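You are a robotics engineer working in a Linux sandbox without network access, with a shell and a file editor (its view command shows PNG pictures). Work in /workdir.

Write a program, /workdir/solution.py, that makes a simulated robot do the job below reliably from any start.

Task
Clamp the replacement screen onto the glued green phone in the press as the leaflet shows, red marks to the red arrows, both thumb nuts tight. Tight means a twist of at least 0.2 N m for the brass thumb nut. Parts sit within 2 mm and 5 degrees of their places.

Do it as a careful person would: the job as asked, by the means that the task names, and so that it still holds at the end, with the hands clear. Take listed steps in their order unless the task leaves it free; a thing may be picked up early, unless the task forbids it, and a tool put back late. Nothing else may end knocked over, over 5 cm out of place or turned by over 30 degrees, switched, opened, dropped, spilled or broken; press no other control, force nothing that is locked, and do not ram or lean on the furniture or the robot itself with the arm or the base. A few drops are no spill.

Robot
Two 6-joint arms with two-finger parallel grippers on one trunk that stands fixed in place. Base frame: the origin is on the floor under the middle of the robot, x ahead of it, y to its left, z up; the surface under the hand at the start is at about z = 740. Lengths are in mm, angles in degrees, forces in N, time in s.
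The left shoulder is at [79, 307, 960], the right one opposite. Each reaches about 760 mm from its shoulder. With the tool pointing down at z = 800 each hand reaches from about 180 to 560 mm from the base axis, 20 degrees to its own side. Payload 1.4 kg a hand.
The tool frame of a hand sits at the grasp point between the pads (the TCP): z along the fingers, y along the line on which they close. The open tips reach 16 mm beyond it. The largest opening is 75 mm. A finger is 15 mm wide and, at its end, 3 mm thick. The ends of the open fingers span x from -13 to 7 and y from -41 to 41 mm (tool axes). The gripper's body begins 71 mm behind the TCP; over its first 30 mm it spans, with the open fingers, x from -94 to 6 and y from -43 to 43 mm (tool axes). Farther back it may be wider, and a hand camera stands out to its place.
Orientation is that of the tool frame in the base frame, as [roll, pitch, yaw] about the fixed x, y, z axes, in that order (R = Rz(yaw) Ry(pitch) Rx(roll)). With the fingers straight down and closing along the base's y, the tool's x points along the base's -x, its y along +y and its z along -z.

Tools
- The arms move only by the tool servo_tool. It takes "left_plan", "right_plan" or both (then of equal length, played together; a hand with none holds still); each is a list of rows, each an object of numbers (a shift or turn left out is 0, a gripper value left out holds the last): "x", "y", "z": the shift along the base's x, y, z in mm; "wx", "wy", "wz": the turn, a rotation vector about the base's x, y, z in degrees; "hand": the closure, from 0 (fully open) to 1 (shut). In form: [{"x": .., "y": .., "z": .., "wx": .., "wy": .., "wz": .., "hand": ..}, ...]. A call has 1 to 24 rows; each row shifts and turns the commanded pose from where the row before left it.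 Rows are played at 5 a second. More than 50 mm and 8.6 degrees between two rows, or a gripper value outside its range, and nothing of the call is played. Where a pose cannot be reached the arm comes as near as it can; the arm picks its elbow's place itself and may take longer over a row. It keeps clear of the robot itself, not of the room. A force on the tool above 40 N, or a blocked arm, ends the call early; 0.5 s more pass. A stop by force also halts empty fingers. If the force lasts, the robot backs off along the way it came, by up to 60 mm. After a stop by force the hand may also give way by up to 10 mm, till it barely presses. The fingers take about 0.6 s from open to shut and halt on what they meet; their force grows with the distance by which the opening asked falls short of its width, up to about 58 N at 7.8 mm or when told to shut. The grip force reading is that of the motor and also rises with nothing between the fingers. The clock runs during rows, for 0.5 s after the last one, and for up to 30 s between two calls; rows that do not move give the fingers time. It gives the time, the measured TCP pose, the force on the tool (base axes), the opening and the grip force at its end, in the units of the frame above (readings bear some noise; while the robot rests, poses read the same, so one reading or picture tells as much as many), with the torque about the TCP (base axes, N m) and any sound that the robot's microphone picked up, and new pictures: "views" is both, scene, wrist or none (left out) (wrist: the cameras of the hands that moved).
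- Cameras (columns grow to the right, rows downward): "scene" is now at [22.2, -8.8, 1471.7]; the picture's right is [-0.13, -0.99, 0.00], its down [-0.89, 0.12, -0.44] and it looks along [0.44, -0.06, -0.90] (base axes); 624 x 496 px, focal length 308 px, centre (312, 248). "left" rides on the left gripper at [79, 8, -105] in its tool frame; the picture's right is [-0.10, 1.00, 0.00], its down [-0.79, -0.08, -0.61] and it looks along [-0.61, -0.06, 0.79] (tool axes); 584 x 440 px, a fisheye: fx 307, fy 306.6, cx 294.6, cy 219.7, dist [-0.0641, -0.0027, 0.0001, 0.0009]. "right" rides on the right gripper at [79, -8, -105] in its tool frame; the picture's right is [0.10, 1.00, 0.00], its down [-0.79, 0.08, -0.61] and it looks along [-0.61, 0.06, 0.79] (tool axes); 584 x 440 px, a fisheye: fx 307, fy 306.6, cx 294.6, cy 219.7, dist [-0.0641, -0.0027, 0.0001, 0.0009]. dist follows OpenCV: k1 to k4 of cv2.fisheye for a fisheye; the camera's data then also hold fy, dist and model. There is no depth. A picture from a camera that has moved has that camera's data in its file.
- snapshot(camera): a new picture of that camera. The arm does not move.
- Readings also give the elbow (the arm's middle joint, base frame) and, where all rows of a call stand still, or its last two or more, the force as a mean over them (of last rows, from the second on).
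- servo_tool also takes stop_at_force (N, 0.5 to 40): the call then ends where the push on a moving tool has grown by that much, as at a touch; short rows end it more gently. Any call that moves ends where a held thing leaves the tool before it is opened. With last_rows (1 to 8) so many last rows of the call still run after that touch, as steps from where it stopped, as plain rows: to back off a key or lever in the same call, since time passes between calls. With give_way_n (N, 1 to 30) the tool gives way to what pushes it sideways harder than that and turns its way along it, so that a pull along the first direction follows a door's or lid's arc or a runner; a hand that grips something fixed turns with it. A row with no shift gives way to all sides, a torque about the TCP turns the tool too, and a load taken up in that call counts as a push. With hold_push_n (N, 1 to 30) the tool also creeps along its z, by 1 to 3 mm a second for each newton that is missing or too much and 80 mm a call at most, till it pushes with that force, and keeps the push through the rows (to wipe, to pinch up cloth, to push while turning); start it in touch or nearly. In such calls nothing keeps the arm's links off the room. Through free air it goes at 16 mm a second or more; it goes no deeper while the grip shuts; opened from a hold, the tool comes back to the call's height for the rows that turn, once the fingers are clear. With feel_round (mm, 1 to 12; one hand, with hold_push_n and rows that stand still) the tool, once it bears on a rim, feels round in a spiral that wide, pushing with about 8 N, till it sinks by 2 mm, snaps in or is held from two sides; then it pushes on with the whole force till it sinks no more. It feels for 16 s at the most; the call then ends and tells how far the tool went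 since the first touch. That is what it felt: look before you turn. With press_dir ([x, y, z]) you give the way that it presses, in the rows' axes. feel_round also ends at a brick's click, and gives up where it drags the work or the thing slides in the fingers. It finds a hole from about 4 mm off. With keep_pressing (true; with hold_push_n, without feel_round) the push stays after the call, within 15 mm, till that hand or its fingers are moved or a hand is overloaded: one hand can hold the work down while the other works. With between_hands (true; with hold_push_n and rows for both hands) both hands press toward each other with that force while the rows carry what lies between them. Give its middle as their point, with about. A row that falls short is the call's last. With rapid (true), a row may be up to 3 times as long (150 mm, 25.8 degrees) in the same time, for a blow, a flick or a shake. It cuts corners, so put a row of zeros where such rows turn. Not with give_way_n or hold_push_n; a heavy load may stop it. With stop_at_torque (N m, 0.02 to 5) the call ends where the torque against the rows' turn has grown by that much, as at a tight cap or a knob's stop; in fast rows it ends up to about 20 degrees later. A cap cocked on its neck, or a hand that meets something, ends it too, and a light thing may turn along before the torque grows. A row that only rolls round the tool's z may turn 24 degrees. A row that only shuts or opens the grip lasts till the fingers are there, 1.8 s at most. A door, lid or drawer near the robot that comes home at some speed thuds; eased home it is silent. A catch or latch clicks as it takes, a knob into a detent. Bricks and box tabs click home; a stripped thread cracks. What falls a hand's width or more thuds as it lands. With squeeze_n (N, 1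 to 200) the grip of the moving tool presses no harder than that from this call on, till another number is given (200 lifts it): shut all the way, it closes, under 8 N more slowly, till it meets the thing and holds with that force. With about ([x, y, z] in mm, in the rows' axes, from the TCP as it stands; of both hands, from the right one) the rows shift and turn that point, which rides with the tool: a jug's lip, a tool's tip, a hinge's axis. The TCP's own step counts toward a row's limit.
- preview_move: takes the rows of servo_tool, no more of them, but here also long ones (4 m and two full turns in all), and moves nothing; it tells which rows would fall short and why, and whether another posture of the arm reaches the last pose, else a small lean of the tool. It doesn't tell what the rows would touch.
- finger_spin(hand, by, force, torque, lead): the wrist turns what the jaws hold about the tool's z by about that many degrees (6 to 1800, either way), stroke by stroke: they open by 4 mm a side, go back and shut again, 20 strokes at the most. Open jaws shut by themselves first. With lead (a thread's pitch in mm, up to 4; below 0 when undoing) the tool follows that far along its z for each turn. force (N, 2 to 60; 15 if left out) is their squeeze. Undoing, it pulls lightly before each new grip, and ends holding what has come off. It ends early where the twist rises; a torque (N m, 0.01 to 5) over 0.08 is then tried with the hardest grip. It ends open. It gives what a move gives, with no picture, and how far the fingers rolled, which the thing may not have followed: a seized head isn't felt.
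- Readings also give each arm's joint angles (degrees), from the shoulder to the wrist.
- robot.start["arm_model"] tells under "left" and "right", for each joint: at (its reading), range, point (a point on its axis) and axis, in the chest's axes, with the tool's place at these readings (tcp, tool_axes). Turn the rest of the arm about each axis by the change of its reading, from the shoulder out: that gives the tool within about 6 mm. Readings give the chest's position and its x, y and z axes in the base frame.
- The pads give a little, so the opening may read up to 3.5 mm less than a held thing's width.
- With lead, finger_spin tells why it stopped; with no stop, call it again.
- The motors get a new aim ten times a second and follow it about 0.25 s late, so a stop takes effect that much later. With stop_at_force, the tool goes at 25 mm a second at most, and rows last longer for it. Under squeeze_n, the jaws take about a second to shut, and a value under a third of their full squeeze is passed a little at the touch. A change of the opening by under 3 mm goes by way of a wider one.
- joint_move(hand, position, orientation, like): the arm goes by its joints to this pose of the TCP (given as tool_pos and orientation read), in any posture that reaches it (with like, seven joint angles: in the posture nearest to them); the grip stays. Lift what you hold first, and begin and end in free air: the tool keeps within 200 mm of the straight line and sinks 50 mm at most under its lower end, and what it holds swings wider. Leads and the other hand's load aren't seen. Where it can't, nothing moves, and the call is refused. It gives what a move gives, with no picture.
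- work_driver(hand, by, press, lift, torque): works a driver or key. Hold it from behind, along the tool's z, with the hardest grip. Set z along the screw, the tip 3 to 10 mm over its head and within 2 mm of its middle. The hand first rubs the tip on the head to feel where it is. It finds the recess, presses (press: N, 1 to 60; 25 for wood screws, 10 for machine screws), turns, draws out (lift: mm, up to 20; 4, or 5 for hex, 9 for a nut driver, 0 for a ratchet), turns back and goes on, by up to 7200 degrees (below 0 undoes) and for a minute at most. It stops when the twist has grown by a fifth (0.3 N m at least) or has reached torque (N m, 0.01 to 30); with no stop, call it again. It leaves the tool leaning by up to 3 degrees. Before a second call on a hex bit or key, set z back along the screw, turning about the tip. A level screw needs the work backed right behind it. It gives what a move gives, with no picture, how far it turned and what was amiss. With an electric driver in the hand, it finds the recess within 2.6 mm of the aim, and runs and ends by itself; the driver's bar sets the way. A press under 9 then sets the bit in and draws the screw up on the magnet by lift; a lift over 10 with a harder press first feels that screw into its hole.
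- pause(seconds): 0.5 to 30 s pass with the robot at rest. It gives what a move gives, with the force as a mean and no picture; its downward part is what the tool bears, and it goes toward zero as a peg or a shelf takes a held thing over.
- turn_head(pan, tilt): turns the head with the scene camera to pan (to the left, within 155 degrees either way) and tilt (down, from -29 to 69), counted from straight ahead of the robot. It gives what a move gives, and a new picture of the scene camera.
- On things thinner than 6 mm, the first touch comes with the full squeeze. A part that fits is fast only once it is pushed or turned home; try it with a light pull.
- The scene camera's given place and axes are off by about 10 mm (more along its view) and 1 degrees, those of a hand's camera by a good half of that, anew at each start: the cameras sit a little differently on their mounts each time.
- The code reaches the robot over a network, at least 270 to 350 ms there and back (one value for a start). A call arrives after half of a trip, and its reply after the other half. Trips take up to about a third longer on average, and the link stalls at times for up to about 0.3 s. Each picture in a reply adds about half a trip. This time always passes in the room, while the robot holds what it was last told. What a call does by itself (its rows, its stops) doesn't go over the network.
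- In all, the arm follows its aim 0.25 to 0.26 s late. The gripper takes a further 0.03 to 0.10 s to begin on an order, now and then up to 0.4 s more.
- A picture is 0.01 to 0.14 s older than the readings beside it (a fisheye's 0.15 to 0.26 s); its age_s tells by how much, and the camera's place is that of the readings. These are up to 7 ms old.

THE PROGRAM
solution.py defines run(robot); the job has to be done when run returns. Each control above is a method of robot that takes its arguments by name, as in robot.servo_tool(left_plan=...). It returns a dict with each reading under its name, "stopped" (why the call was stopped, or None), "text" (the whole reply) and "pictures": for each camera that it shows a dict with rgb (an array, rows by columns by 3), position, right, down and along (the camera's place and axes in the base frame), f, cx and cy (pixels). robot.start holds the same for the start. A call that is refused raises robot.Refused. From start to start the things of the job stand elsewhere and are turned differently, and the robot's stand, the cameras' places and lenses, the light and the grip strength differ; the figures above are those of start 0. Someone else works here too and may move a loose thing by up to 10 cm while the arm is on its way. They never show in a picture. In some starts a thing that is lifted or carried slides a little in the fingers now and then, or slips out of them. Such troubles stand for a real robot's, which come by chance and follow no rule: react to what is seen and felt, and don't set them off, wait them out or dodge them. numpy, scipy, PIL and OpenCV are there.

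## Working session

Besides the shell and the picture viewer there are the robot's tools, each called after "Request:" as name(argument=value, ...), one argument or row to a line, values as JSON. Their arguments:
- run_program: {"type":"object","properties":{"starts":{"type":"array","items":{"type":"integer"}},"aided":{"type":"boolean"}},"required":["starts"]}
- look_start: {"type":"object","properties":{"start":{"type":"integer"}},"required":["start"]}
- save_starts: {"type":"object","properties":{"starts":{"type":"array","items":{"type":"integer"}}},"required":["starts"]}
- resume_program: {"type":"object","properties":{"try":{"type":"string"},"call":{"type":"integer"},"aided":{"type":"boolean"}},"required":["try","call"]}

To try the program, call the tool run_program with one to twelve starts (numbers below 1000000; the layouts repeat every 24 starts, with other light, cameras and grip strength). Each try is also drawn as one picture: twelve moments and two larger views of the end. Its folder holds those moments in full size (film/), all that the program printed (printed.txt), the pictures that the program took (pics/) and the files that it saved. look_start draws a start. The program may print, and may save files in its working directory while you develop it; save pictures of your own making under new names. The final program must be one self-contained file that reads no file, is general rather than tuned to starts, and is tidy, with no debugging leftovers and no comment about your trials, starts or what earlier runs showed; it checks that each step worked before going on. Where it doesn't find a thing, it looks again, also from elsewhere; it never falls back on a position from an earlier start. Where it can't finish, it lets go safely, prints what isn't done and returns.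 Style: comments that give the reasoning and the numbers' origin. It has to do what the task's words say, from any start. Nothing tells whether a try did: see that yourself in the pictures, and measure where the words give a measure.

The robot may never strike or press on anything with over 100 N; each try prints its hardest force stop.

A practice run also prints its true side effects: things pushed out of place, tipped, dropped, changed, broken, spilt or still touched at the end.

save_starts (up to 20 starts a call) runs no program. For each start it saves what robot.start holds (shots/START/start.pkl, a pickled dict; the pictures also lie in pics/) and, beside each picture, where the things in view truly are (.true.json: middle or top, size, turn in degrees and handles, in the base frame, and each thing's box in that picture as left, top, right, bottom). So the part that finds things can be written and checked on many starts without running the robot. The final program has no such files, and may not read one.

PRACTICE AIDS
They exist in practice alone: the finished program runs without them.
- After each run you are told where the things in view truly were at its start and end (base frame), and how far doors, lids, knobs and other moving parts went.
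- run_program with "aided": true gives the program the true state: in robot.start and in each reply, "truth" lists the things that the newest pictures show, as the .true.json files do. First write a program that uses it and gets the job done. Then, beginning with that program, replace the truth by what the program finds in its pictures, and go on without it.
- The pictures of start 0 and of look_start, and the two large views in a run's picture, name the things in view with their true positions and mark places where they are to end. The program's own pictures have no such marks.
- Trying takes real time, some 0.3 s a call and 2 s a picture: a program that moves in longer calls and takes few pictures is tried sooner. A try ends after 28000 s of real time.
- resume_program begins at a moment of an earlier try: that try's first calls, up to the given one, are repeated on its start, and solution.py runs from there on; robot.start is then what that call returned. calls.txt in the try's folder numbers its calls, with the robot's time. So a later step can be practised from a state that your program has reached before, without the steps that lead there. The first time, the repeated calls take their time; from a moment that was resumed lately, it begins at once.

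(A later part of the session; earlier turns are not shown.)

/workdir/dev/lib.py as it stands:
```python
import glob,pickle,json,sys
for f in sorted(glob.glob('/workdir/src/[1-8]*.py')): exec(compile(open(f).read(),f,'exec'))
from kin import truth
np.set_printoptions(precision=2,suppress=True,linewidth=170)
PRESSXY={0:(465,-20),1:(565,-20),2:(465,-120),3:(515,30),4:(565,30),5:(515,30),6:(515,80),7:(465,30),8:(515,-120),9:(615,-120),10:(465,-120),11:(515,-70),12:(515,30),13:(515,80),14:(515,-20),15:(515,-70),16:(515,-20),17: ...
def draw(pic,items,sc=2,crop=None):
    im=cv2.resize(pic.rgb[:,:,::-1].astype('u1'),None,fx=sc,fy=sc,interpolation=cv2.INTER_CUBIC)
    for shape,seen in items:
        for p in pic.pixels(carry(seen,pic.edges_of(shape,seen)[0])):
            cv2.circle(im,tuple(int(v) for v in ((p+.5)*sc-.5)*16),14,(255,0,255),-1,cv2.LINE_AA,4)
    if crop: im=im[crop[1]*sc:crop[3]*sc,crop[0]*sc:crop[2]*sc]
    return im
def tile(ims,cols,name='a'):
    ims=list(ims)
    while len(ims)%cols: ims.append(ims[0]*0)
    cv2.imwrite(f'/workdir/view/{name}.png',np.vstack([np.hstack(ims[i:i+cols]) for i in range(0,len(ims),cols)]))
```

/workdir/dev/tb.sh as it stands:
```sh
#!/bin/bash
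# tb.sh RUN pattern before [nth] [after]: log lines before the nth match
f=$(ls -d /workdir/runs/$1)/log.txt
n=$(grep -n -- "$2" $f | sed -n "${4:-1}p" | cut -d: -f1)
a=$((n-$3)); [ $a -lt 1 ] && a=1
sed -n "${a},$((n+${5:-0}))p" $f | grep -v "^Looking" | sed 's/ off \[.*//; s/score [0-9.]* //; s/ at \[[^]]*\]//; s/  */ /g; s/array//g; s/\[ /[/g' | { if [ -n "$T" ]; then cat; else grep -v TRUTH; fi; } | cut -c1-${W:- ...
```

Request:
run_program(
  starts=[1,2,3,5,6,8,9,10,11,12,38,41],
  aided=true,
)

```text
start 1: the program ran to its end; ended at 1340 s after 639 calls; force stops 0; side effects: none; picture: runs/039_start1/film.png
truly, at the start (base frame, mm): glued green phone middle [486.0, 288.0, 757.0], turned -70.0 degrees; replacement screen middle [576.0, 322.0, 754.0], turned -70.0 degrees; yellow rubber pad middle [572.0, -336.0, 756.0], turned -100.0 degrees; blue pressure plate middle [659.0, -350.0, 757.0], turned -100.0 degrees; brass thumb nut middle [399.0, -197.0, 747.0], turned -81.0 degrees; brass thumb nut middle [382.0, -411.0, 747.0], turned 89.0 degrees; screen press base middle [565.0, -20.0, 765.0], turned -90.0 degrees; grey screen board middle [529.0, 304.0, 746.0], turned -70.0 degrees; black press board middle [576.0, -336.0, 747.0], turned -100.0 degrees
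truly, at the end (base frame, mm): glued green phone middle [538.0, -22.0, 758.0], turned -99.0 degrees; replacement screen middle [539.0, -22.0, 760.0], turned -99.0 degrees; yellow rubber pad middle [538.0, -23.0, 764.0], turned -99.0 degrees; blue pressure plate middle [538.0, -23.0, 771.0], turned -99.0 degrees; brass thumb nut middle [551.0, 54.0, 783.0], turned -112.0 degrees; brass thumb nut middle [525.0, -100.0, 783.0], turned 77.0 degrees; grey screen board middle [529.0, 304.0, 746.0], turned -70.0 degrees; black press board middle [528.0, -337.0, 747.0], turned -99.0 degrees
ok
['a move ended early (stopped in row 13 (right hand): the held thing left the tool; the commanded pose is now the measured one)', 'the press is not where it was expected', 'a move ended early (stopped in row 1 (right hand): the held thing left the tool; the commanded pose is now the measured one)', 'a move ended early (stopped in row 1 (right hand): the held thing left the tool; the commanded pose is now the measured one)', 'the fingers have missed the rib of the black board', 'the fingers have missed the rib of the black board', 'the fingers have missed the rib of the black board'] ['Not done: the press or a board is not back in its place.\n', 'END 1339.7 calls 639\n']

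start 2: the program ran to its end; ended at 479 s after 314 calls; force stops 0; side effects: none; picture: runs/039_start2/film.png
truly, at the start (base frame, mm): glued green phone middle [450.0, 147.0, 757.0], turned -79.0 degrees; replacement screen middle [544.0, 165.0, 754.0], turned -79.0 degrees; yellow rubber pad middle [399.0, -442.0, 756.0], turned -101.0 degrees; blue pressure plate middle [485.0, -459.0, 757.0], turned -101.0 degrees; brass thumb nut middle [369.0, -33.0, 747.0], turned 141.0 degrees; brass thumb nut middle [585.0, -456.0, 747.0], turned -159.0 degrees; screen press base middle [465.0, -120.0, 765.0], turned -90.0 degrees; black press board middle [403.0, -443.0, 747.0], turned -101.0 degrees; grey screen board middle [495.0, 155.0, 746.0], turned -79.0 degrees
truly, at the end (base frame, mm): glued green phone middle [444.0, 145.0, 757.0], turned -79.0 degrees; replacement screen middle [544.0, 165.0, 754.0], turned -79.0 degrees; yellow rubber pad middle [399.0, -442.0, 756.0], turned -101.0 degrees; blue pressure plate middle [485.0, -459.0, 757.0], turned -101.0 degrees; brass thumb nut middle [372.0, -227.0, 747.0], turned 101.0 degrees; brass thumb nut middle [585.0, -456.0, 747.0], turned -159.0 degrees; black press board middle [403.0, -443.0, 747.0], turned -101.0 degrees; grey screen board middle [495.0, 155.0, 746.0], turned -79.0 degrees
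ok
['a move ended early (stopped in row 17 (right hand): the held thing left the tool; the commanded pose is now the measured one)', 'the phone could not be lined up', 'the phone could not be lined up', 'the phone could not be lined up'] ['Not done: the phone is not in the press; the screen is not in the press; the pad is not in the press; the plate is not in the press; the left stud has no nut; the right stud has no nut; the nuts are not tight.\n', 'END 478.1 calls 314\n']

start 3: the program ran to its end; ended at 547 s after 355 calls; force stops 0; side effects: none; picture: runs/039_start3/film.png
truly, at the start (base frame, mm): glued green phone middle [517.0, 293.0, 757.0], turned -72.0 degrees; replacement screen middle [608.0, 323.0, 754.0], turned -72.0 degrees; yellow rubber pad middle [504.0, -297.0, 756.0], turned -78.0 degrees; blue pressure plate middle [590.0, -279.0, 757.0], turned -78.0 degrees; brass thumb nut middle [327.0, 9.0, 747.0], turned 137.0 degrees; brass thumb nut middle [655.0, -24.0, 747.0], turned -43.0 degrees; black press board middle [508.0, -296.0, 747.0], turned -78.0 degrees; grey screen board middle [561.0, 307.0, 746.0], turned -72.0 degrees
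truly, at the end (base frame, mm): glued green phone middle [465.0, -1.0, 758.0], turned -92.0 degrees; replacement screen middle [465.0, -1.0, 760.0], turned -92.0 degrees; yellow rubber pad middle [512.0, -296.0, 756.0], turned -78.0 degrees; blue pressure plate middle [590.0, -279.0, 757.0], turned -78.0 degrees; brass thumb nut middle [327.0, 9.0, 747.0], turned 137.0 degrees; brass thumb nut middle [655.0, -24.0, 747.0], turned -43.0 degrees; grey screen board middle [522.0, 307.0, 746.0], turned -72.0 degrees; black press board middle [508.0, -296.0, 747.0], turned -78.0 degrees
ok
['a move ended early (stopped in row 19 (left hand): the held thing left the tool; the commanded pose is now the measured one)', 'the pad could not be lined up', 'the pad could not be lined up', 'the pad could not be lined up'] ['Not done: the pad is not in the press; the plate is not in the press; the left stud has no nut; the right stud has no nut; the nuts are not tight.\n', 'END 546.3 calls 355\n']

start 5: the program ran to its end; ended at 1181 s after 565 calls; force stops 0; side effects: none; picture: runs/039_start5/film.png
truly, at the start (base frame, mm): glued green phone middle [493.0, 303.0, 757.0], turned -121.0 degrees; replacement screen middle [575.0, 253.0, 754.0], turned -121.0 degrees; yellow rubber pad middle [536.0, -227.0, 756.0], turned -84.0 degrees; blue pressure plate middle [624.0, -219.0, 757.0], turned -84.0 degrees; brass thumb nut middle [364.0, -331.0, 747.0], turned -52.0 degrees; brass thumb nut middle [367.0, -156.0, 747.0], turned 17.0 degrees; screen press base middle [515.0, 30.0, 765.0], turned -90.0 degrees; grey screen board middle [533.0, 279.0, 746.0], turned -121.0 degrees; black press board middle [540.0, -227.0, 747.0], turned -84.0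 degrees
truly, at the end (base frame, mm): glued green phone middle [488.0, 25.0, 758.0], turned -89.0 degrees; replacement screen middle [488.0, 25.0, 760.0], turned -89.0 degrees; yellow rubber pad middle [489.0, 24.0, 764.0], turned -90.0 degrees; blue pressure plate middle [488.0, 25.0, 771.0], turned -89.0 degrees; brass thumb nut middle [489.0, -53.0, 783.0], turned -66.0 degrees; brass thumb nut middle [487.0, 103.0, 783.0], turned -8.0 degrees; grey screen board middle [533.0, 279.0, 746.0], turned -121.0 degrees; black press board middle [540.0, -230.0, 747.0], turned -85.0 degrees
ok
['the nut is not where it was expected', 'the press is not where it was expected'] ['The screen is clamped onto the phone and both nuts are tight.\n', 'END 1180.0 calls 565\n']

start 6: the program ran to its end; ended at 1383 s after 707 calls; force stops 0; side effects: none; picture: runs/039_start6/film.png
truly, at the start (base frame, mm): glued green phone middle [376.0, 351.0, 757.0], turned -86.0 degrees; replacement screen middle [472.0, 357.0, 754.0], turned -86.0 degrees; yellow rubber pad middle [549.0, -232.0, 756.0], turned -87.0 degrees; blue pressure plate middle [636.0, -227.0, 757.0], turned -87.0 degrees; brass thumb nut middle [616.0, 117.0, 747.0], turned -88.0 degrees; brass thumb nut middle [399.0, 80.0, 747.0], turned 22.0 degrees; screen press base middle [515.0, 80.0, 765.0], turned -90.0 degrees; grey screen board middle [422.0, 354.0, 746.0], turned -86.0 degrees; black press board middle [553.0, -232.0, 747.0], turned -87.0 degrees
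truly, at the end (base frame, mm): glued green phone middle [490.0, 71.0, 758.0], turned -88.0 degrees; replacement screen middle [490.0, 72.0, 760.0], turned -89.0 degrees; yellow rubber pad middle [490.0, 71.0, 764.0], turned -89.0 degrees; blue pressure plate middle [491.0, 72.0, 771.0], turned -89.0 degrees; brass thumb nut middle [488.0, 149.0, 783.0], turned -134.0 degrees; brass thumb nut middle [492.0, -7.0, 783.0], turned -37.0 degrees; grey screen board middle [422.0, 354.0, 746.0], turned -86.0 degrees; black press board middle [550.0, -235.0, 747.0], turned -88.0 degrees
ok
['the pad could not be lined up', 'a nut would not go onto its stud', 'a hand has missed its stud', 'a move ended early (stopped in row 1 (left hand): the held thing left the tool; the commanded pose is now the measured one)'] ['The screen is clamped onto the phone and both nuts are tight.\n', 'END 1382.7 calls 707\n']

start 8: the program ran to its end; ended at 1413 s after 624 calls; force stops 0; side effects: none; picture: runs/039_start8/film.png
truly, at the start (base frame, mm): glued green phone middle [461.0, 229.0, 757.0], turned -125.0 degrees; replacement screen middle [539.0, 173.0, 754.0], turned -125.0 degrees; yellow rubber pad middle [450.0, -442.0, 756.0], turned -82.0 degrees; blue pressure plate middle [538.0, -430.0, 757.0], turned -82.0 degrees; brass thumb nut middle [335.0, -89.0, 747.0], turned -75.0 degrees; brass thumb nut middle [632.0, -384.0, 747.0], turned -91.0 degrees; black press board middle [454.0, -441.0, 747.0], turned -82.0 degrees; grey screen board middle [498.0, 202.0, 746.0], turned -125.0 degrees
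truly, at the end (base frame, mm): glued green phone middle [423.0, -41.0, 758.0], turned -86.0 degrees; yellow rubber pad middle [422.0, -43.0, 764.0], turned -86.0 degrees; blue pressure plate middle [422.0, -42.0, 771.0], turned -86.0 degrees; brass thumb nut middle [298.0, -55.0, 747.0], turned 151.0 degrees; brass thumb nut middle [632.0, -384.0, 747.0], turned -91.0 degrees; black press board middle [454.0, -441.0, 747.0], turned -82.0 degrees; grey screen board middle [498.0, 202.0, 746.0], turned -125.0 degrees
ok
['a move ended early (stopped in row 16 (left hand): the held thing left the tool; the commanded pose is now the measured one)', 'the fingers shut to 0 mm, not on the screen', 'a move ended early (stopped in row 10 (left hand): the held thing left the tool; the commanded pose is now the measured one)', 'the pad could not be lined up', 'a move ended early (stopped in row 18 (right hand): the held thing left the tool; the commanded pose is now the measured one)', 'a move ended early (stopped in row 11 (right hand): the held thing left the tool; the commanded pose is now the measured one)', 'a nut would not go onto its stud', 'a nut would not go onto its stud', 'a nut would not go onto its stud'] ['Not done: the left stud has no nut; the right stud has no nut; the nuts are not tight.\n', 'END 1412.3 calls 624\n']

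start 9: the program ran to its end; ended at 1215 s after 567 calls; force stops 0; side effects: none; picture: runs/039_start9/film.png
truly, at the start (base frame, mm): glued green phone middle [501.0, 179.0, 757.0], turned -68.0 degrees; replacement screen middle [590.0, 214.0, 754.0], turned -68.0 degrees; yellow rubber pad middle [570.0, -375.0, 756.0], turned -97.0 degrees; blue pressure plate middle [657.0, -385.0, 757.0], turned -97.0 degrees; brass thumb nut middle [459.0, -157.0, 747.0], turned 43.0 degrees; brass thumb nut middle [529.0, -462.0, 753.0], turned -40.0 degrees; grey screen board middle [544.0, 196.0, 746.0], turned -68.0 degrees; black press board middle [574.0, -376.0, 747.0], turned -97.0 degrees
truly, at the end (base frame, mm): glued green phone middle [593.0, -109.0, 758.0], turned -91.0 degrees; replacement screen middle [593.0, -109.0, 760.0], turned -91.0 degrees; yellow rubber pad middle [594.0, -109.0, 764.0], turned -91.0 degrees; blue pressure plate middle [593.0, -109.0, 771.0], turned -91.0 degrees; brass thumb nut middle [593.0, -187.0, 783.0], turned -2.0 degrees; brass thumb nut middle [595.0, -31.0, 783.0], turned -23.0 degrees; black press board middle [499.0, -371.0, 747.0], turned -97.0 degrees; grey screen board middle [544.0, 196.0, 746.0], turned -68.0 degrees
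ok
['the pad has not settled in its place', 'the press is not where it was expected', 'the press is not where it was expected', 'the press is not where it was expected'] ['Not done: the press or a board is not back in its place.\n', 'END 1214.4 calls 567\n']

start 10: the program ran to its end; ended at 1104 s after 501 calls; force stops 0; side effects: none; picture: runs/039_start10/film.png
truly, at the start (base frame, mm): glued green phone middle [435.0, 142.0, 757.0], turned -86.0 degrees; replacement screen middle [531.0, 149.0, 754.0], turned -86.0 degrees; yellow rubber pad middle [429.0, -425.0, 756.0], turned -90.0 degrees; blue pressure plate middle [517.0, -425.0, 757.0], turned -90.0 degrees; brass thumb nut middle [266.0, -356.0, 747.0], turned 10.0 degrees; brass thumb nut middle [755.0, -369.0, 747.0], turned 40.0 degrees; black press board middle [433.0, -425.0, 747.0], turned -90.0 degrees; screen press base middle [465.0, -120.0, 765.0], turned -90.0 degrees; grey screen board middle [481.0, 145.0, 746.0], turned -86.0 degrees
truly, at the end (base frame, mm): glued green phone middle [452.0, -105.0, 758.0], turned -90.0 degrees; replacement screen middle [452.0, -105.0, 760.0], turned -90.0 degrees; yellow rubber pad middle [452.0, -106.0, 764.0], turned -90.0 degrees; blue pressure plate middle [452.0, -104.0, 771.0], turned -90.0 degrees; brass thumb nut middle [452.0, -183.0, 783.0], turned 13.0 degrees; brass thumb nut middle [451.0, -27.0, 783.0], turned 43.0 degrees; black press board middle [433.0, -425.0, 747.0], turned -90.0 degrees; grey screen board middle [481.0, 145.0, 746.0], turned -86.0 degrees; screen press base middle [451.0, -105.0, 765.0], turned -90.0 degrees
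ok
['the nut is not where it was expected'] ['The screen is clamped onto the phone and both nuts are tight.\n', 'END 1102.7 calls 501\n']

start 11: the program ran to its end; ended at 962 s after 443 calls; force stops 0; side effects: none; picture: runs/039_start11/film.png
truly, at the start (base frame, mm): glued green phone middle [373.0, 253.0, 757.0], turned -93.0 degrees; replacement screen middle [469.0, 248.0, 754.0], turned -93.0 degrees; yellow rubber pad middle [441.0, -392.0, 756.0], turned -86.0 degrees; blue pressure plate middle [529.0, -386.0, 757.0], turned -86.0 degrees; brass thumb nut middle [359.0, -114.0, 747.0], turned -97.0 degrees; brass thumb nut middle [711.0, -317.0, 747.0], turned -79.0 degrees; black press board middle [445.0, -392.0, 747.0], turned -86.0 degrees; screen press base middle [515.0, -70.0, 765.0], turned -90.0 degrees; grey screen board middle [419.0, 250.0, 746.0], turned -93.0 degrees; press leaflet middle [733.0, -24.0, 873.0], turned -87.0 degrees
truly, at the end (base frame, mm): glued green phone middle [490.0, -60.0, 758.0], turned -91.0 degrees; replacement screen middle [491.0, -60.0, 760.0], turned -91.0 degrees; yellow rubber pad middle [491.0, -60.0, 764.0], turned -91.0 degrees; blue pressure plate middle [490.0, -61.0, 771.0], turned -91.0 degrees; brass thumb nut middle [489.0, -138.0, 783.0], turned -160.0 degrees; brass thumb nut middle [492.0, 18.0, 783.0], turned -82.0 degrees; black press board middle [445.0, -392.0, 747.0], turned -86.0 degrees; grey screen board middle [419.0, 250.0, 746.0], turned -93.0 degrees
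ok
[] ['The screen is clamped onto the phone and both nuts are tight.\n', 'END 961.5 calls 443\n']

start 12: the program ran to its end; ended at 713 s after 467 calls; force stops 0; side effects: none; picture: runs/039_start12/film.png
truly, at the start (base frame, mm): glued green phone middle [513.0, 319.0, 757.0], turned -125.0 degrees; replacement screen middle [591.0, 263.0, 754.0], turned -125.0 degrees; yellow rubber pad middle [450.0, -256.0, 756.0], turned -89.0 degrees; blue pressure plate middle [538.0, -254.0, 757.0], turned -89.0 degrees; brass thumb nut middle [651.0, -134.0, 747.0], turned 48.0 degrees; brass thumb nut middle [391.0, -109.0, 747.0], turned -13.0 degrees; screen press base middle [515.0, 30.0, 765.0], turned -90.0 degrees; grey screen board middle [550.0, 292.0, 746.0], turned -125.0 degrees; black press board middle [454.0, -256.0, 747.0], turned -89.0 degrees
truly, at the end (base frame, mm): glued green phone middle [467.0, -1.0, 758.0], turned -94.0 degrees; replacement screen middle [467.0, -1.0, 760.0], turned -93.0 degrees; yellow rubber pad middle [493.0, -242.0, 761.0], turned -77.0 degrees; blue pressure plate middle [538.0, -254.0, 757.0], turned -89.0 degrees; brass thumb nut middle [651.0, -134.0, 747.0], turned 48.0 degrees; brass thumb nut middle [391.0, -109.0, 747.0], turned -13.0 degrees; black press board middle [454.0, -256.0, 747.0], turned -89.0 degrees; screen press base middle [467.0, -1.0, 765.0], turned -94.0 degrees; grey screen board middle [550.0, 292.0, 746.0], turned -125.0 degrees; press leaflet middle [832.0, 59.0, 873.0], turned -89.0 degrees
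ok
['a move ended early (stopped in row 15 (left hand): the held thing left the tool; the commanded pose is now the measured one)', 'a move ended early (stopped in row 13 (left hand): the held thing left the tool; the commanded pose is now the measured one)', 'the phone could not be lined up', 'the pad could not be lined up', 'the pad could not be lined up', 'the pad could not be lined up'] ['Not done: the pad is not in the press; the plate is not in the press; the left stud has no nut; the right stud has no nut; the nuts are not tight.\n', 'END 712.9 calls 467\n']

start 38: the program ran to its end; ended at 1582 s after 787 calls; force stops 0; side effects: none; picture: runs/039_start38/film.png
truly, at the start (base frame, mm): glued green phone middle [444.0, 286.0, 757.0], turned -110.0 degrees; replacement screen middle [534.0, 252.0, 754.0], turned -110.0 degrees; yellow rubber pad middle [525.0, -329.0, 756.0], turned -99.0 degrees; blue pressure plate middle [612.0, -343.0, 757.0], turned -99.0 degrees; brass thumb nut middle [347.0, -83.0, 747.0], turned 46.0 degrees; brass thumb nut middle [340.0, -234.0, 747.0], turned 178.0 degrees; grey screen board middle [487.0, 270.0, 746.0], turned -110.0 degrees; black press board middle [529.0, -329.0, 747.0], turned -99.0 degrees
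truly, at the end (base frame, mm): glued green phone middle [495.0, -17.0, 758.0], turned -90.0 degrees; replacement screen middle [495.0, -17.0, 760.0], turned -90.0 degrees; yellow rubber pad middle [495.0, -18.0, 764.0], turned -91.0 degrees; blue pressure plate middle [495.0, -17.0, 771.0], turned -91.0 degrees; brass thumb nut middle [494.0, -95.0, 783.0], turned -16.0 degrees; brass thumb nut middle [495.0, 61.0, 783.0], turned 154.0 degrees; black press board middle [487.0, -324.0, 747.0], turned -100.0 degrees; grey screen board middle [489.0, 269.0, 746.0], turned -110.0 degrees
ok
['a move ended early (stopped in row 11 (left hand): the held thing left the tool; the commanded pose is now the measured one)', 'the pad could not be lined up', 'the pad could not be lined up', 'a move ended early (stopped in row 14 (right hand): the held thing left the tool; the commanded pose is now the measured one)', 'a move ended early (stopped in row 11 (right hand): the held thing left the tool; the commanded pose is now the measured one)', 'a move ended early (stopped in row 12 (right hand): the held thing left the tool; the commanded pose is now the measured one)', 'a hand has missed its stud', 'a hand has missed its stud', 'a move ended early (out of reach)', 'the press is not where it was expected'] ['Not done: the press or a board is not back in its place.\n', 'END 1580.9 calls 787\n']

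start 41: the program ran to its end; ended at 376 s after 184 calls; force stops 0; side effects: none; picture: runs/039_start41/film.png
truly, at the start (base frame, mm): glued green phone middle [486.0, 142.0, 757.0], turned -72.0 degrees; replacement screen middle [577.0, 172.0, 754.0], turned -72.0 degrees; yellow rubber pad middle [449.0, -444.0, 756.0], turned -95.0 degrees; blue pressure plate middle [537.0, -452.0, 757.0], turned -95.0 degrees; brass thumb nut middle [613.0, -158.0, 747.0], turned 8.0 degrees; brass thumb nut middle [342.0, -368.0, 753.0], turned -157.0 degrees; screen press base middle [515.0, -120.0, 765.0], turned -90.0 degrees; grey screen board middle [529.0, 157.0, 746.0], turned -72.0 degrees; black press board middle [453.0, -445.0, 747.0], turned -95.0 degrees
truly, at the end (base frame, mm): glued green phone middle [400.0, -72.0, 758.0], turned -88.0 degrees; replacement screen middle [400.0, -72.0, 760.0], turned -88.0 degrees; yellow rubber pad middle [400.0, -71.0, 765.0], turned -88.0 degrees; blue pressure plate middle [537.0, -452.0, 757.0], turned -95.0 degrees; brass thumb nut middle [613.0, -158.0, 747.0], turned 8.0 degrees; brass thumb nut middle [342.0, -368.0, 753.0], turned -157.0 degrees; black press board middle [453.0, -445.0, 747.0], turned -95.0 degrees; grey screen board middle [505.0, 166.0, 746.0], turned -72.0 degrees; screen press base middle [400.0, -72.0, 765.0], turned -88.0 degrees
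ok
['the pad has not settled in its place', 'the fingers shut to 59 mm, not on the pad', 'the fingers shut to 58 mm, not on the pad', 'the fingers shut to 58 mm, not on the pad', 'the fingers shut to 58 mm, not on the pad'] ['Not done: the pad is not in the press; the plate is not in the press; the left stud has no nut; the right stud has no nut; the nuts are not tight.\n', 'END 375.7 calls 184\n']
```

```bash
cd /workdir; for r in 2 3 12; do echo "## $r"; dev/tb.sh 039_start$r "could not be lined" 95 | grep "misfit\|lowered" | head -14; dev/tb.sh 039_start$r "could not be lined" 8 | grep see | head -2; done
```

```text
## 2
misfit [-3.05 0.58 4.17 0.49 0.85 0.06] [-8.66 1.61 -2.61 0.31 0.75 0.18] [1.4 -1. 0.4] [-0.58 1.87 -2.86 1.98 0.66 0.26]
misfit [-3.2 -1.75 4.75 0.23 0.73 -0.14] [-11.15 -5.56 -1.79 0.11 0.72 -0.38] [3.4 -3.7 -1.3] [-0.45 -0.45 -2.22 2.48 1.23 0.25]
misfit [-3.22 -2.03 4.48 0.29 0.37 0.03] [-7.85 -5.29 -2.51 0.08 0.46 0.08] [-2. 2.4 0.6] [-0.44 0.95 -1.94 2.48 1.06 -0.32]
misfit [-3.31 -2.1 4.51 0.35 0.35 0.03] [-8.92 -5.48 -2.22 0.18 0.37 0.08] [4.1 -3.1 1.4] [-0.43 1.13 -1.72 2.75 1.05 -0.32]
misfit [-3.39 -2.12 4.54 0.33 0.36 0.02] [-7.58 -5.07 -2.46 0.12 0.46 0.05] [-1.1 1.3 1.3] [-0.44 1.3 -1.75 2.72 0.95 -0.31]
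misfit [-3.37 -2.12 4.5 0.41 0.35 0.05] [-7.78 -4.94 -2.34 0.2 0.4 0.11] [1.2 -2. 0.8] [-0.44 1.29 -1.45 2.75 0.89 -0.32]
misfit [-3.39 -2.11 4.5 0.32 0.35 0.06] [-7.09 -4.64 -2.44 0.15 0.45 0.12] [-0.4 0.7 1. ] [-0.43 1.29 -1.61 2.69 0.93 -0.31]
misfit [-3.41 -2.11 4.45 0.36 0.33 0.07] [-7.2 -4.51 -2.38 0.2 0.37 0.13] [2.7 -1.8 1.3] [-0.45 1.29 -1.51 2.77 0.91 -0.32]
misfit [-3.49 -2.1 4.48 0.32 0.35 0.07] [-7.09 -4.34 -2.36 0.21 0.4 0.14] [3. -2.3 0.9] [-0.44 1.3 -1.57 2.76 0.94 -0.32]
misfit [-3.47 -2.1 4.38 0.34 0.31 0.09] [-6.86 -4.16 -2.38 0.21 0.38 0.16] [2.1 -1.9 2.7] [-0.42 1.43 -1.61 2.76 0.95 -0.32]
misfit [-3.53 -2.12 4.42 0.3 0.34 0.11] [-6.63 -4.04 -2.4 0.2 0.34 0.19] [3. -1.8 0.8] [-0.42 1.56 -1.66 2.8 0.96 -0.32]
misfit [-3.58 -2.15 4.46 0.37 0.32 0.11] [-6.44 -3.95 -2.39 0.25 0.33 0.18] [3.7 -3.1 2.8] [-0.43 1.62 -1.7 2.92 0.99 0.41]
misfit [-3.64 -2.17 4.48 0.42 0.34 0.12] [-6.31 -3.85 -2.39 0.27 0.34 0.2 ] [3.2 -3.6 1.5] [-0.43 1.55 -1.66 2.93 0.96 0.41]
misfit [-3.66 -2.18 4.44 0.41 0.3 0.09] [-6.2 -3.74 -2.38 0.25 0.34 0.15] [2.4 -1.9 1.1] [-0.43 1.58 -1.7 2.95 0.96 0.4 ]
 see#128 l phone share 0.96 hits 311 vs guess [-0.01 -0.07 0.02 -0.02 -0. 0. ]
 see#128 l press share 0.79 hits 124 vs guess [0.05 -0.01 0.01 -0.11 -0.03 -0. ]
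## 3
misfit [4.04 -1.04 0.87 -0.02 -0.37 -0.31] [7.78 -1.95 -2.34 -0.27 -0.23 -0.62] [-2.3 -2.4 0.4] [0.66 2.51 -3.45 2.48 -0.36 -0.43]
misfit [4.05 -1.71 -0.11 -0.2 -0.21 -0.25] [7.51 -3.15 -2.98 -0.45 -0.07 -0.49] [2.4 1.7 2.7] [0.65 2.33 -1.08 2.21 -0.91 -0.44]
misfit [-2.47 3.2 6.19 1.28 1.31 -0.11] [-5.71 6.01 0.82 0.75 1.31 -0.21] [6.1 4.4 -1.7] [0.42 -0.49 -1.98 1.11 -0.81 -0.44]
misfit [-2.7 1.84 3.22 1.45 1.52 -0.1 ] [-3.78 3.4 -0.18 1.05 1.71 -0.19] [2.1 1.7 -0.5] [0.39 1.15 -2.84 2.39 -0.7 -0.67]
misfit [1.3 -0.11 2.8 1.2 0.43 0.1 ] [2.37 -0.11 -0.83 0.82 0.39 0.17] [-2. -1.1 0.4] [0.5 1.87 -2.2 1.74 0.12 -0.57]
misfit [2.25 -1.99 0.72 0.57 0.25 0.51] [3.73 -3.27 -2.32 0.33 0.33 0.85] [-5.5 -3.4 -0.6] [0.49 1.99 -2.44 1.64 -0.39 -0.17]
misfit [2.63 -2.85 -0.35 0.45 0.12 0.18] [4.22 -4.53 -3.02 0.19 0.17 0.29] [-0.9 -2. 1.5] [0.49 1.94 -1.31 1.65 -0.4 0.48]
misfit [2.62 -2.91 -0.36 0.39 0.12 0.08] [4.17 -4.52 -2.97 0.24 0.14 0.13] [-0.8 0.1 2. ] [0.45 1.97 -1.62 1.01 -0.48 0.59]
misfit [2.62 -2.92 -0.34 0.42 0.11 0.07] [3.83 -4.39 -3.08 0.21 0.18 0.1 ] [0.1 -0.1 3. ] [0.48 1.98 -1.36 1.05 -0.39 0.8 ]
misfit [2.6 -2.96 -0.33 0.46 0.1 0.04] [4. -4.31 -2.9 0.29 0.13 0.06] [0.8 -1.3 1.2] [0.44 1.98 -1.5 0.96 -0.48 0.8 ]
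misfit [2.57 -2.95 -0.35 0.38 0.11 0.05] [3.64 -4.21 -3.03 0.26 0.13 0.07] [3. 1.2 3.3] [0.44 2.08 -1.54 1.12 -0.48 0.87]
misfit [2.57 -2.97 -0.33 0.37 0.11 0.03] [3.43 -4.1 -3.07 0.21 0.11 0.05] [-0.9 -0.3 1.4] [0.44 2. -1.44 0.87 -0.48 0.87]
misfit [2.54 -2.97 -0.32 0.39 0.1 0.04] [3.4 -4. -3. 0.25 0.12 0.05] [-0.4 -0.8 2.4] [0.44 2.01 -1.57 0.99 -0.48 0.87]
misfit [2.51 -2.97 -0.33 0.38 0.1 0.03] [3.28 -3.89 -3. 0.25 0.11 0.04] [-0.6 -1.2 2.5] [0.44 2.01 -1.56 0.95 -0.48 0.87]
 see#175 r pad share 0.90 hits 78 vs guess [0.01 -0.04 0.03 -0.02 -0.02 0. ]
 see#175 r press share 0.97 hits 122 vs guess [0.01 0.01 -0.07 -0.03 0.01 -0. ]
## 12
misfit [-1.28 -1.05 4.94 0.17 0.28 -0.03] [-3.79 -3.07 -1.91 0.02 0.35 -0.06] [-2.1 0. -0.3] [0.03 -1.53 -0.36 -0.03 -0.39 -0.44]
misfit [0.87 2.6 9.98 1.03 -0.29 0.1 ] [-1.27 1.54 1.39 0.22 0.05 0.22] [0.5 -0.8 -1.5] [-0.04 -1.24 -0.33 0.07 0.4 -0.34]
misfit [0.64 1.52 9.1 0.54 -0.24 0.33] [0.18 0.03 0.36 0. 0. 0.67] [-3.4 3.4 -1. ] [0.16 0.74 -0.33 -0.12 0.49 -0.14]
lowered [-0.27 0.05 3.02 0.08 0.08 0.36] 3.1403704042143175 [1.8 -1.7 2.8]
misfit [-1.75 -2.08 5.17 -0.37 0.33 -0.26] [-3.52 -4.72 -2.02 -0.39 0.38 -0.52] [-2.2 1.6 -0.4] [0.07 0.36 0.26 -0.36 0.23 0.19]
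misfit [1.21 2.08 8.59 0.4 -0.13 0.1 ] [0.52 1.2 0.33 -0.04 0.08 0.18] [-2.2 2.5 -0.7] [0.01 0.32 -0.21 -0.25 0.21 -0.28]
misfit [0.1 0.42 6.07 -0.02 0.12 0.1 ] [-0.15 -0.35 -1.47 -0.19 0.21 0.18] [-3.3 2.4 -1.7] [0.09 0.05 0.34 -0.39 0.22 -0.27]
misfit [-0.67 -0.67 6.72 -0.2 0.32 -0.13] [-2.97 -2.82 -0.62 -0.4 0.45 -0.23] [-0.6 1.1 -2.4] [-0.04 -1.16 0.37 -0.83 0.23 0.2 ]
misfit [1.54 1.64 7.33 0.09 -0.19 -0.23] [1.68 1.02 -0.57 -0.15 -0.03 -0.38] [-2.5 1.5 -0.3] [-0.01 0.6 -0.26 -0.59 0.32 0.1 ]
misfit [1.08 0.97 7.51 -0.01 -0.07 -0.01] [-0.05 -0.38 -0.12 -0.24 0.24 -0.02] [-2. 1.7 -2.3] [0.05 -1.09 0.35 -0.71 -0.38 -0.25]
lowered [0.19 -0.32 3.25 -0.41 0.21 0.16] 3.6641078956548236 [-0.5 -0.5 1.8]
misfit [-0.93 -1.11 3.53 -0.3 0.15 -0.26] [-1.48 -1.57 -2.92 -0.13 0.11 -0.42] [0.6 0.6 -0.2] [0.15 0.21 0.29 -0.5 -0.35 0.16]
misfit [-0.05 0.06 4.72 0.18 -0.03 0.1 ] [-1.54 -0.46 -1.7 0.01 0.1 0.16] [1. -1.9 -2.1] [0.14 -1.3 -0.3 -0.47 -0.25 -0.24]
misfit [1.72 2.07 7.61 0.39 -0.41 0.15] [0.67 1.27 0. -0.01 -0.27 0.22] [-1.3 0.1 -1.7] [0.09 -1.31 -0.24 -0.41 0.27 -0.15]
 see#137 l phone share 0.89 hits 278 vs guess [0. -0.02 0.01 0.02 0.01 -0.02]
 see#137 l press share 0.97 hits 139 vs guess [0.44 0.5 0.26 -0.1 -0.09 -0. ]
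```

```bash
cd /workdir && cat > dev/st.py <<'E'
import sys,re,glob
for d in sorted(glob.glob(f'/workdir/runs/{sys.argv[1]}')):
    out=[];cur=None
    for l in open(d+'/log.txt'):
        if l.startswith('== place_part'): out.append(re.findall(r"'(\w+)'",l)[1][:3]+':')
        elif l.startswith('== put_nut_on'): out.append('nut:')
        elif l.startswith('== slide_') or l.startswith('== put_back') or l.startswith('== shelve'): out.append(l.split()[1].replace('slide_','~'))
        elif l.startswith('misfit'): out[-1]+='.'
        elif l.startswith('lowered'): out[-1]+='L'
        elif l.startswith('rest'): out[-1]+='(%d'%round(float(l.split()[1]))
        elif l.startswith('hop'): out[-1]+=',%d)'%round(float(l.split()[1]))
        elif l.startswith('TROUBLE'): out.append('SLIP' if 'left the tool' in l else 'T'+l.split()[2])
    print(d.split('start')[1],re.sub(r'\.{4,}',lambda m:'[%d]'%len(m.group()),' '.join(out)))
E
python dev/st.py '039*'; grep -h -B4 "^lowered" runs/039*/log.txt | grep "^misfit\|^lowered" | sed 's/  */ /g; s/\[ /[/g' | paste - - | awk -F'[][]' '{split($2,a," "); if (a[3]<15) print $4,"|",$10,"|",substr($11,1,5)}' | head -50
```

```text
1 ~press pho:...L scr:[15] pad: SLIP pad:[4] shelve_nut shelve_nut ~board pla:[6]L nut:(8,8) nut:(-4,1)(1,5)(0,5)(0,5)(0,0)(-1,10) ~press T564 ~board SLIP ~board SLIP ~board T613 ~board T625 ~board T637
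10 ~press pho:...L[4]L[4]L[10]L[6]L scr:[8] pad:[10] pla:[4]L nut: T205 nut:(3,-1)(-1,0)(0,5)(0,-1)(0,8) nut: shelve_nut(9,9) ~press
11 ~press pho:...L[14]L scr:[8] pad:[10] pla:..L nut:(10,9) nut: shelve_nut(-2,1)(0,5)(0,8) ~press
12 ~press pho: SLIP pho: SLIP pho:[8]L[6]L[4]L...L..L..L[5] T139 pho:[6]L scr:[10] pad:[30] T289 pad:[30] T375 pad:[30] T463
2 shelve_nut SLIP ~press pho:[30] T130 pho:[30] T217 pho:[30] T305
3 ~press pho: SLIP pho:[5]L ~board scr:.. pad:[30] T177 pad:[30] T265 pad:[30] T347
38 ~press pho:[9]L scr: SLIP scr:[8] pad:[30] T190 pad:[30] T276 pad: SLIP pad:[4] ~board pla: SLIP pla: SLIP pla:...L nut:(0,-1)(8,8) nut:(-3,5)(1,8) ~press T721 ~press T744 ~press T765 ~press T785
41 ~press pho:[4]L...L ~board scr:[4] pad:[5] T126 put_back T139 put_back T153 put_back T167 put_back T181
5 ~press pho:.L[11]L scr:[4] pad:[10] shelve_nut T139 shelve_nut shelve_nut ~board pla:[10]L[5]L[5]L nut:(0,0)(9,9) nut:(-3,5)(1,4)(-1,5)(1,4)(0,0)(-1,5)(0,10) ~press T544 ~board
6 shelve_nut ~press pho:...L[4]L scr:[4] pad:[30] T164 pad:[14] ~board pla:[11]L nut:(-2,0)(9,9) nut: shelve_nut(-2,5)(0,5)(0,9)(0,5)(0,4)(-1,5)(7,6) T397 nut:(-2,5)(0,10) ~press T645 ~press SLIP ~press ~board
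8 ~press pho:[15]L..L[11]L scr: SLIP put_back T137 put_back scr: SLIP scr:[4] pad:[30] T272 pad:[8] pla: SLIP put_back pla:[8]L nut: SLIP nut:(4,-1)(-2,15)(2,-1)(-1,0)(1,-1)(0,-1)(-1,0) T470 nut:(1,0)(0,0)(0,-1)(0,0)(0,0)(1,-1)(0,-1) T549 nut:(4,-1)(-1,-1)(1,-1)(0,0)(0,0)(0,0)(0,-1) T620
9 shelve_nut ~press pho:[4]L[6]L put_back scr:[5] pad:[6] T157 put_back pad:[6] ~board pla:[7]L nut:(-1,-1)(0,-1)(0,-1)(0,5)(0,-1)(9,8) nut:(0,0)(0,7) ~press T556 T561 T565
0.59 -0.84 -0.17 0.18 0.62 0.05 | -0.47 -0.42 1.02 0.31 0.24 0.05 |  1.41
-0.25 0.42 0.64 0.24 -0.18 0.26 | 0.24 0.43 2.89 0.3 -0.17 0.29 |  3.21
0.88 0.97 0.59 -0.09 -0.04 -0.4  | 0.38 0.35 3.14 -0.34 0.02 -0.19 |  3.32
0.33 -0.89 0.53 -0.2 -0.41 0.17 | 1. 0.23 3.11 -0.29 -0.54 -0.09 |  3.80
0.08 -0.82 0.66 0.15 0.09 -0.14 | 0.29 -0.38 2.61 0.08 -0.28 -0.37 |  2.94
-0.06 0.16 0.59 0.15 0.1 -0.01 | -0.63 0.19 2.25 0.04 0.12 -0.  |  2.39
0.6 -0.86 0.47 0.05 0.1 -0.4  | 0.33 -0.48 2.72 0.18 0.02 -0.18 |  2.83
0.78 0.38 -0.99 0.15 -0.6 -0.04 | -0.55 -0.3 0.87 -0.14 -0.11 0.  |  1.05
0.18 0.03 0.36 0. 0. 0.67 | -0.27 0.05 3.02 0.08 0.08 0.36 |  3.14
-0.05 -0.38 -0.12 -0.24 0.24 -0.02 | 0.19 -0.32 3.25 -0.41 0.21 0.16 |  3.66
-0.54 -0.63 0.2 -0.25 -0.03 0.27 | -0.82 -1.27 3.55 -0.51 0.16 0.16 |  3.97
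0.52 -0.26 0.09 -0.11 -0.22 0.05 | 0.62 0.03 3.19 -0.25 -0.04 0.06 |  3.35
-0.95 0.82 -0.03 0.11 0.06 -0.29 | -0.87 0.64 3.31 0.23 -0.03 0.12 |  3.45
-0.37 0.68 -0.55 -0.32 0.29 -0.14 | -0.16 0.37 3.24 -0.25 0.23 -0.06 |  3.60
0.89 -0.69 -0.74 0.29 0.39 0.02 | -0.24 -0.47 0.96 0.27 0.15 0.01 |  1.24
-0.19 0.78 -0.41 0.51 0.31 -0.03 | -0.21 -0.42 0.78 0.38 -0.06 0.11 |  1.03
0.08 -0.7 0.08 0.33 0.1 0.4  | 0.15 -0.32 1.46 0.37 0.11 0.21 |  1.75
-0.7 0.57 -0.56 -0.02 -0.34 -0.29 | 0.3 -0.32 2.52 -0.18 -0.43 -0.31 |  3.04
0.38 0.57 0.16 0.11 0.05 -0.01 | -0.34 -0.36 2.21 -0.09 0.1 -0.23 |  2.35
0.95 0.15 -0.16 0.16 0.09 -0.58 | 0.4 -0.3 1.83 0.34 -1.12 0.19 |  3.17
-0.44 -0.06 -0.43 0.38 -0.03 -0.01 | -0.18 -0.56 0.83 0.27 0.03 -0.08 |  1.00
0.74 -0.45 -0.62 0.14 0.41 0.43 | 0.54 -0.57 3.43 0.08 0.54 0.11 |  4.05
0.37 -0.37 0.28 0.21 0.13 0.18 | -0.32 -0.35 0.91 0.19 0.18 0.12 |  1.18
-0.68 -0.74 -0.92 0.4 0.01 0.42 | -0.38 -0.17 2.67 0.38 0.23 0.35 |  3.08
-0.87 -0.48 0.12 -0.05 0.24 0.23 | -0.42 -0.31 2.29 0. 0.35 0.19 |  2.66
-0.23 0.45 -0.03 0.18 0.09 0.08 | -0.52 0. 1.79 0.06 0.29 -0.05 |  2.13
-0.83 0.01 -0.59 0.52 0.25 -0.04 | -0.37 -0.13 1.63 0.52 0.84 0.11 |  2.75
-0.24 0.87 -0.56 0.18 -0.33 -0.12 | -0.23 -0.48 0.5 -0.01 -0.08 0.01 |  0.58
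```

```bash
cd /workdir && T=1 W=260 dev/tb.sh 039_start8 "^rest" 14 1 30; dev/tb.sh 039_start5 "^rest" 3 3 32 | grep -v "see#.*press"
```

```text
 TRUTH orient phone 423,-41,758 -86 t0; screen 423,-41,760 -86 t0; pad 422,-43,764 -86 t0; plate 422,-42,771 -86 t0; nut 302,-57,747 147 t180; nut 632,-384,747 -91 t0; base 423,-41,765 -86 t0; grey 498,202,746 -125 t0; black 454,-441,747 -82 t0
== put_nut_on ['right'] call 399 t 696.3
== pick_nut ['right', [288.0, -65.0, 755.0], 0] call 399 t 696.3
 see#401 r nut share 0.77 hits 28 vs guess [-2.37 6.23 -0.63 0. 0.01 0. ]
 see#403 r nut share 0.86 hits 30 vs guess [0.47 1.1 -1.63 -0. 0. 0. ]
 settle in 1 calls, to call 404 [-1.03 -1.57 0.01 -0.4 0.4 -0.04]
 TRUTH pick_nut phone 423,-41,758 -86 t0; screen 423,-41,760 -86 t0; pad 422,-43,764 -86 t0; plate 422,-42,771 -86 t0; nut 302,-57,748 148 t180; nut 632,-384,747 -91 t0; base 423,-41,765 -86 t0; grey 498,202,746 -125 t0; black 454,-441,747 -82 t0
 see#407 r nut's top share 0.82 hits 18 vs guess [-2.12 -0.11 -0.02 0.01 0.03 0. ]
 see#407 r press share 0.75 hits 157 vs guess [1.72 0.54 -0.26 -0.08 0.4 -0.07]
 see#407 r press share 0.88 hits 83 vs guess [0.4 -0.12 0.14 -0.37 0.14 -0.24]
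 see#407 r stud share 0.67 hits 12 vs guess [0.33 0.9 0. 0. 0. -0. ]
 see#409 r nut's top share 0.68 hits 15 vs guess [0.06 -0.02 -0.01 -0. 0.02 0. ]
 see#409 r press share 0.87 hits 78 vs guess [-0.75 0.12 0.26 -0.09 0.4 -0.01]
 settle in 4 calls, to call 413 [0. 0.22 -0.04 0.41 0.41 -0.14]
rest 3.558544425775267 [0.5 0.1 4.6]
 !call 415 servo_tool None ['the right tool went since the first touch: [1.1, -5.2, -0.1]']
 see#416 r nut's top share 0.67 hits 14 vs guess [-3.03 0.14 -0. -0.01 0.01 0. ]
 see#416 r press share 0.76 hits 82 vs guess [-2.36 -1.12 -1.9 0.32 0.42 0.56]
hop -1.0507065645369948 [5.35 -1.9 ] [4.1 0.4 4.6]
 see#420 r nut's top share 0.67 hits 14 vs guess [0.14 0.3 -0.01 -0.02 0.03 0. ]
 see#420 r press share 0.88 hits 79 vs guess [-0.29 0.47 0.3 -0.16 -0. -0.19]
 settle in 1 calls, to call 421 [-0.08 -0.54 -0.39 -0.1 -0.13 -0.1 ]
rest -1.588883702733824 [1.7 0.6 3.7]
 !call 423 servo_tool stopped in row 12 (right hand): it sank and bears again, or is held from two sides; the commanded pose is now the measured one ['the right tool went since the first touch: [14.1, 7.2, -14.7]', 'stopped in row 12 (right hand): it sank and 
 see#424 r nut's top share 0.62 hits 13 vs guess [1.3 0.06 -0.01 -0. 0.02 0. ]
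 see#424 r press share 0.97 hits 99 vs guess [1.31 0.41 0.76 -0.03 0.08 -0.28]
hop 14.857706747074417 [16.62 8.02] [0.9 -0.6 0.5]
 see#428 r nut's top share 0.73 hits 16 vs guess [0.03 -0.19 -0.02 0.01 0.03 0. ]
 see#428 r press share 0.93 hits 80 vs guess [0.75 0.61 1.07 -0.1 0.14 0.01]
 settle in 4 calls, to call 432 [0.15 -0.58 -0.11 -0.05 -0.16 0.07]
rest 1.5964166297538895 [1. 1.4 4.6]
 !call 434 servo_tool None ['the right tool went since the first touch: [-0.9, -4.4, 0.1]']
 see#435 r nut's top share 0.85 hits 17 vs guess [-1.33 -0.16 -0.02 -0. 0.04 0. ]
 see#435 r press share 0.74 hits 80 vs guess [-1.3 -0.9 -2.1 0.38 0.21 0.38]
hop -1.3960281841306141 [8.52 -0.03] [3.8 0.7 5.6]
 see#439 r nut's top share 0.67 hits 14 vs guess [-0.02 -0.11 -0.01 0. 0.01 0. ]
 see#439 r press share 0.93 hits 80 vs guess [-0.38 -0.36 0.57 -0.23 -0.2 -0.13]
 settle in 1 calls, to call 440 [-0.15 0.1 -0.36 0.47 0.23 -0.01]
rest -0.959916977803914 [-0.2 -0.3 4.4]
 !call 442 servo_tool None ['the right tool went since the first touch: [0.6, -1.8, 0.2]']
 see#443 r nut's top share 0.71 hits 15 vs guess [0.92 0. -0.01 -0.01 0.02 0. ]
 see#443 r press share 0.72 hits 77 vs guess [1.69 0.23 -0.54 -0.07 -0.2 0.04]
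hop -0.3377776348681891 [7.69 4.45] [0.8 -0.2 5.6]
 see#447 r nut's top share 0.71 hits 15 vs guess [-0.08 -0.05 -0.01 0. 0.02 0. ]
 see#447 r press share 0.85 hits 77 vs guess [-1.52 -0.66 1.09 -0.11 -0.09 -0.08]
 see#276 r nut's top share 0.77 hits 17 vs guess [0.01 0.33 0.01 -0.02 -0.04 -0. ]
 settle in 3 calls, to call 279 [0.52 0.55 -1. -0.17 -0.08 0.1 ]
rest -3.3452106839908993 [3.6 2.1 2.9]
 !call 281 servo_tool stopped in row 12 (right hand): it sank and bears again, or is held from two sides; the commanded pose is now the measured one ['the right tool went since the first touch: [1.0, 
 see#282 r nut's top share 0.74 hits 17 vs guess [5.35 0.52 -0.01 -0.04 0.01 0. ]
hop 5.270094128406868 [8.91 11.64] [0.6 1.1 0.6]
 see#286 r nut's top share 0.74 hits 17 vs guess [0.04 0.53 -0.01 -0.04 0.02 0. ]
 settle in 2 calls, to call 288 [-0.36 -0.43 -0.52 -0.56 -0.21 -0.1 ]
rest 1.1918652277170168 [1.8 0.4 4.5]
 !call 290 servo_tool stopped in row 12 (right hand): it sank and bears again, or is held from two sides; the commanded pose is now the measured one ['the right tool went since the first touch: [3.6, 
 see#291 r nut's top share 0.77 hits 17 vs guess [-2.38 0.4 0.01 -0.01 -0.04 -0. ]
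hop 4.164832447103095 [8.84 10.43] [-0.6 0. 0.3]
 see#295 r nut's top share 0.77 hits 17 vs guess [-0.04 0.44 0.01 -0.02 -0.03 -0. ]
 settle in 2 calls, to call 297 [0.26 0.5 -0.76 0.13 0.16 0.34]
rest -0.8872183563471481 [1.5 1.1 4.9]
 !call 299 servo_tool stopped in row 12 (right hand): it sank and bears again, or is held from two sides; the commanded pose is now the measured one ['the right tool went since the first touch: [-0.1,
 see#300 r nut's top share 0.82 hits 18 vs guess [1.03 0.53 0.01 -0.03 -0.04 -0. ]
hop 5.047013660275638 [7.92 13.31] [-0.2 -0.6 -0.3]
 see#304 r nut's top share 0.74 hits 17 vs guess [0.06 0.6 0.01 -0.02 -0. -0. ]
 settle in 4 calls, to call 308 [1.37 1.57 5.54 0.27 -0.36 -0.12]
rest 0.6161636991995465 [1.4 1.6 3.5]
 !call 310 servo_tool stopped in row 12 (right hand): it sank and bears again, or is held from two sides; the commanded pose is now the measured one ['the right tool went since the first touch: [3.0, 
 see#311 r nut's top share 0.82 hits 18 vs guess [-1.18 0.42 0.01 -0.01 -0.04 -0. ]
hop 4.101096363993747 [9.51 10.34] [2.9 2.2 -0.1]
 see#315 r nut's top share 0.82 hits 18 vs guess [-0. 0.37 0.02 -0.01 -0.04 -0. ]
 settle in 4 calls, to call 319 [-0.39 0.15 -0.22 0.15 0.32 -0.09]
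rest 0.4512259354407888 [1. 1.1 4. ]
```

```bash
cd /workdir && T=1 W=300 dev/tb.sh 039_start5 "^rest" 14 3 0 | sed 's/TRUTH.*plate//'; grep -o "went since the first touch: [^]]*]" runs/039_start5/log.txt | uniq; python dev/ov.py 039_start5 3 3 200,130,400,290 1 274 276 282 286 291 295
```

```text
  461,18,771 -90 t0; nut 461,-60,789 -15 t0; nut 410,-231,753 7 t0; base 461,18,765 -90 t0; black 495,-234,747 -85 t0; grey 533,279,746 -121 t0
== put_nut_on ['left'] call 266 t 452.7
== pick_nut ['right', [394.0, -243.0, 761.0], 21] call 266 t 452.7
 see#268 r nut share 0.86 hits 30 vs guess [1.16 3.48 1.35 -0. -0.07 -0. ]
 see#270 r nut share 0.91 hits 32 vs guess [-1.9 0.43 2.09 0.01 -0.11 -0. ]
 settle in 1 calls, to call 271 [-1.47 0.64 -0.86 -0.03 0.33 0.13]
  461,18,771 -90 t0; nut 461,-60,789 -15 t0; nut 410,-231,753 7 t0; black 495,-234,747 -85 t0; base 461,18,765 -90 t0; grey 533,279,746 -121 t0
 see#274 r nut's top share 0.77 hits 17 vs guess [-3.4 0.28 0.01 -0.02 -0.05 -0. ]
 see#274 r press share 0.80 hits 135 vs guess [-2.47 -1.36 0.1 -0.75 0.72 0.35]
 see#274 r press share 0.87 hits 69 vs guess [0.12 -0.92 0.71 -0.15 0.28 -0.49]
 see#274 r stud share 1.00 hits 18 vs guess [-0.1 0.23 -0. -0. -0. -0. ]
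 see#276 r nut's top share 0.77 hits 17 vs guess [0.01 0.33 0.01 -0.02 -0.04 -0. ]
 see#276 r press share 0.85 hits 47 vs guess [-0.25 -0.81 -1.56 -0.09 0.64 -0.04]
 settle in 3 calls, to call 279 [0.52 0.55 -1. -0.17 -0.08 0.1 ]
rest -3.3452106839908993 [3.6 2.1 2.9]
went since the first touch: [2.2, -1.8, 0.2]
went since the first touch: [1.0, 2.0, -5.0]
went since the first touch: [3.6, 4.9, -5.2]
went since the first touch: [-0.1, 6.7, -5.4]
went since the first touch: [3.0, 2.8, -4.8]
went since the first touch: [0.7, -3.8, -0.5]
went since the first touch: [3.6, 5.6, -5.4]
went since the first touch: [-5.9, -2.8, -9.1]
```

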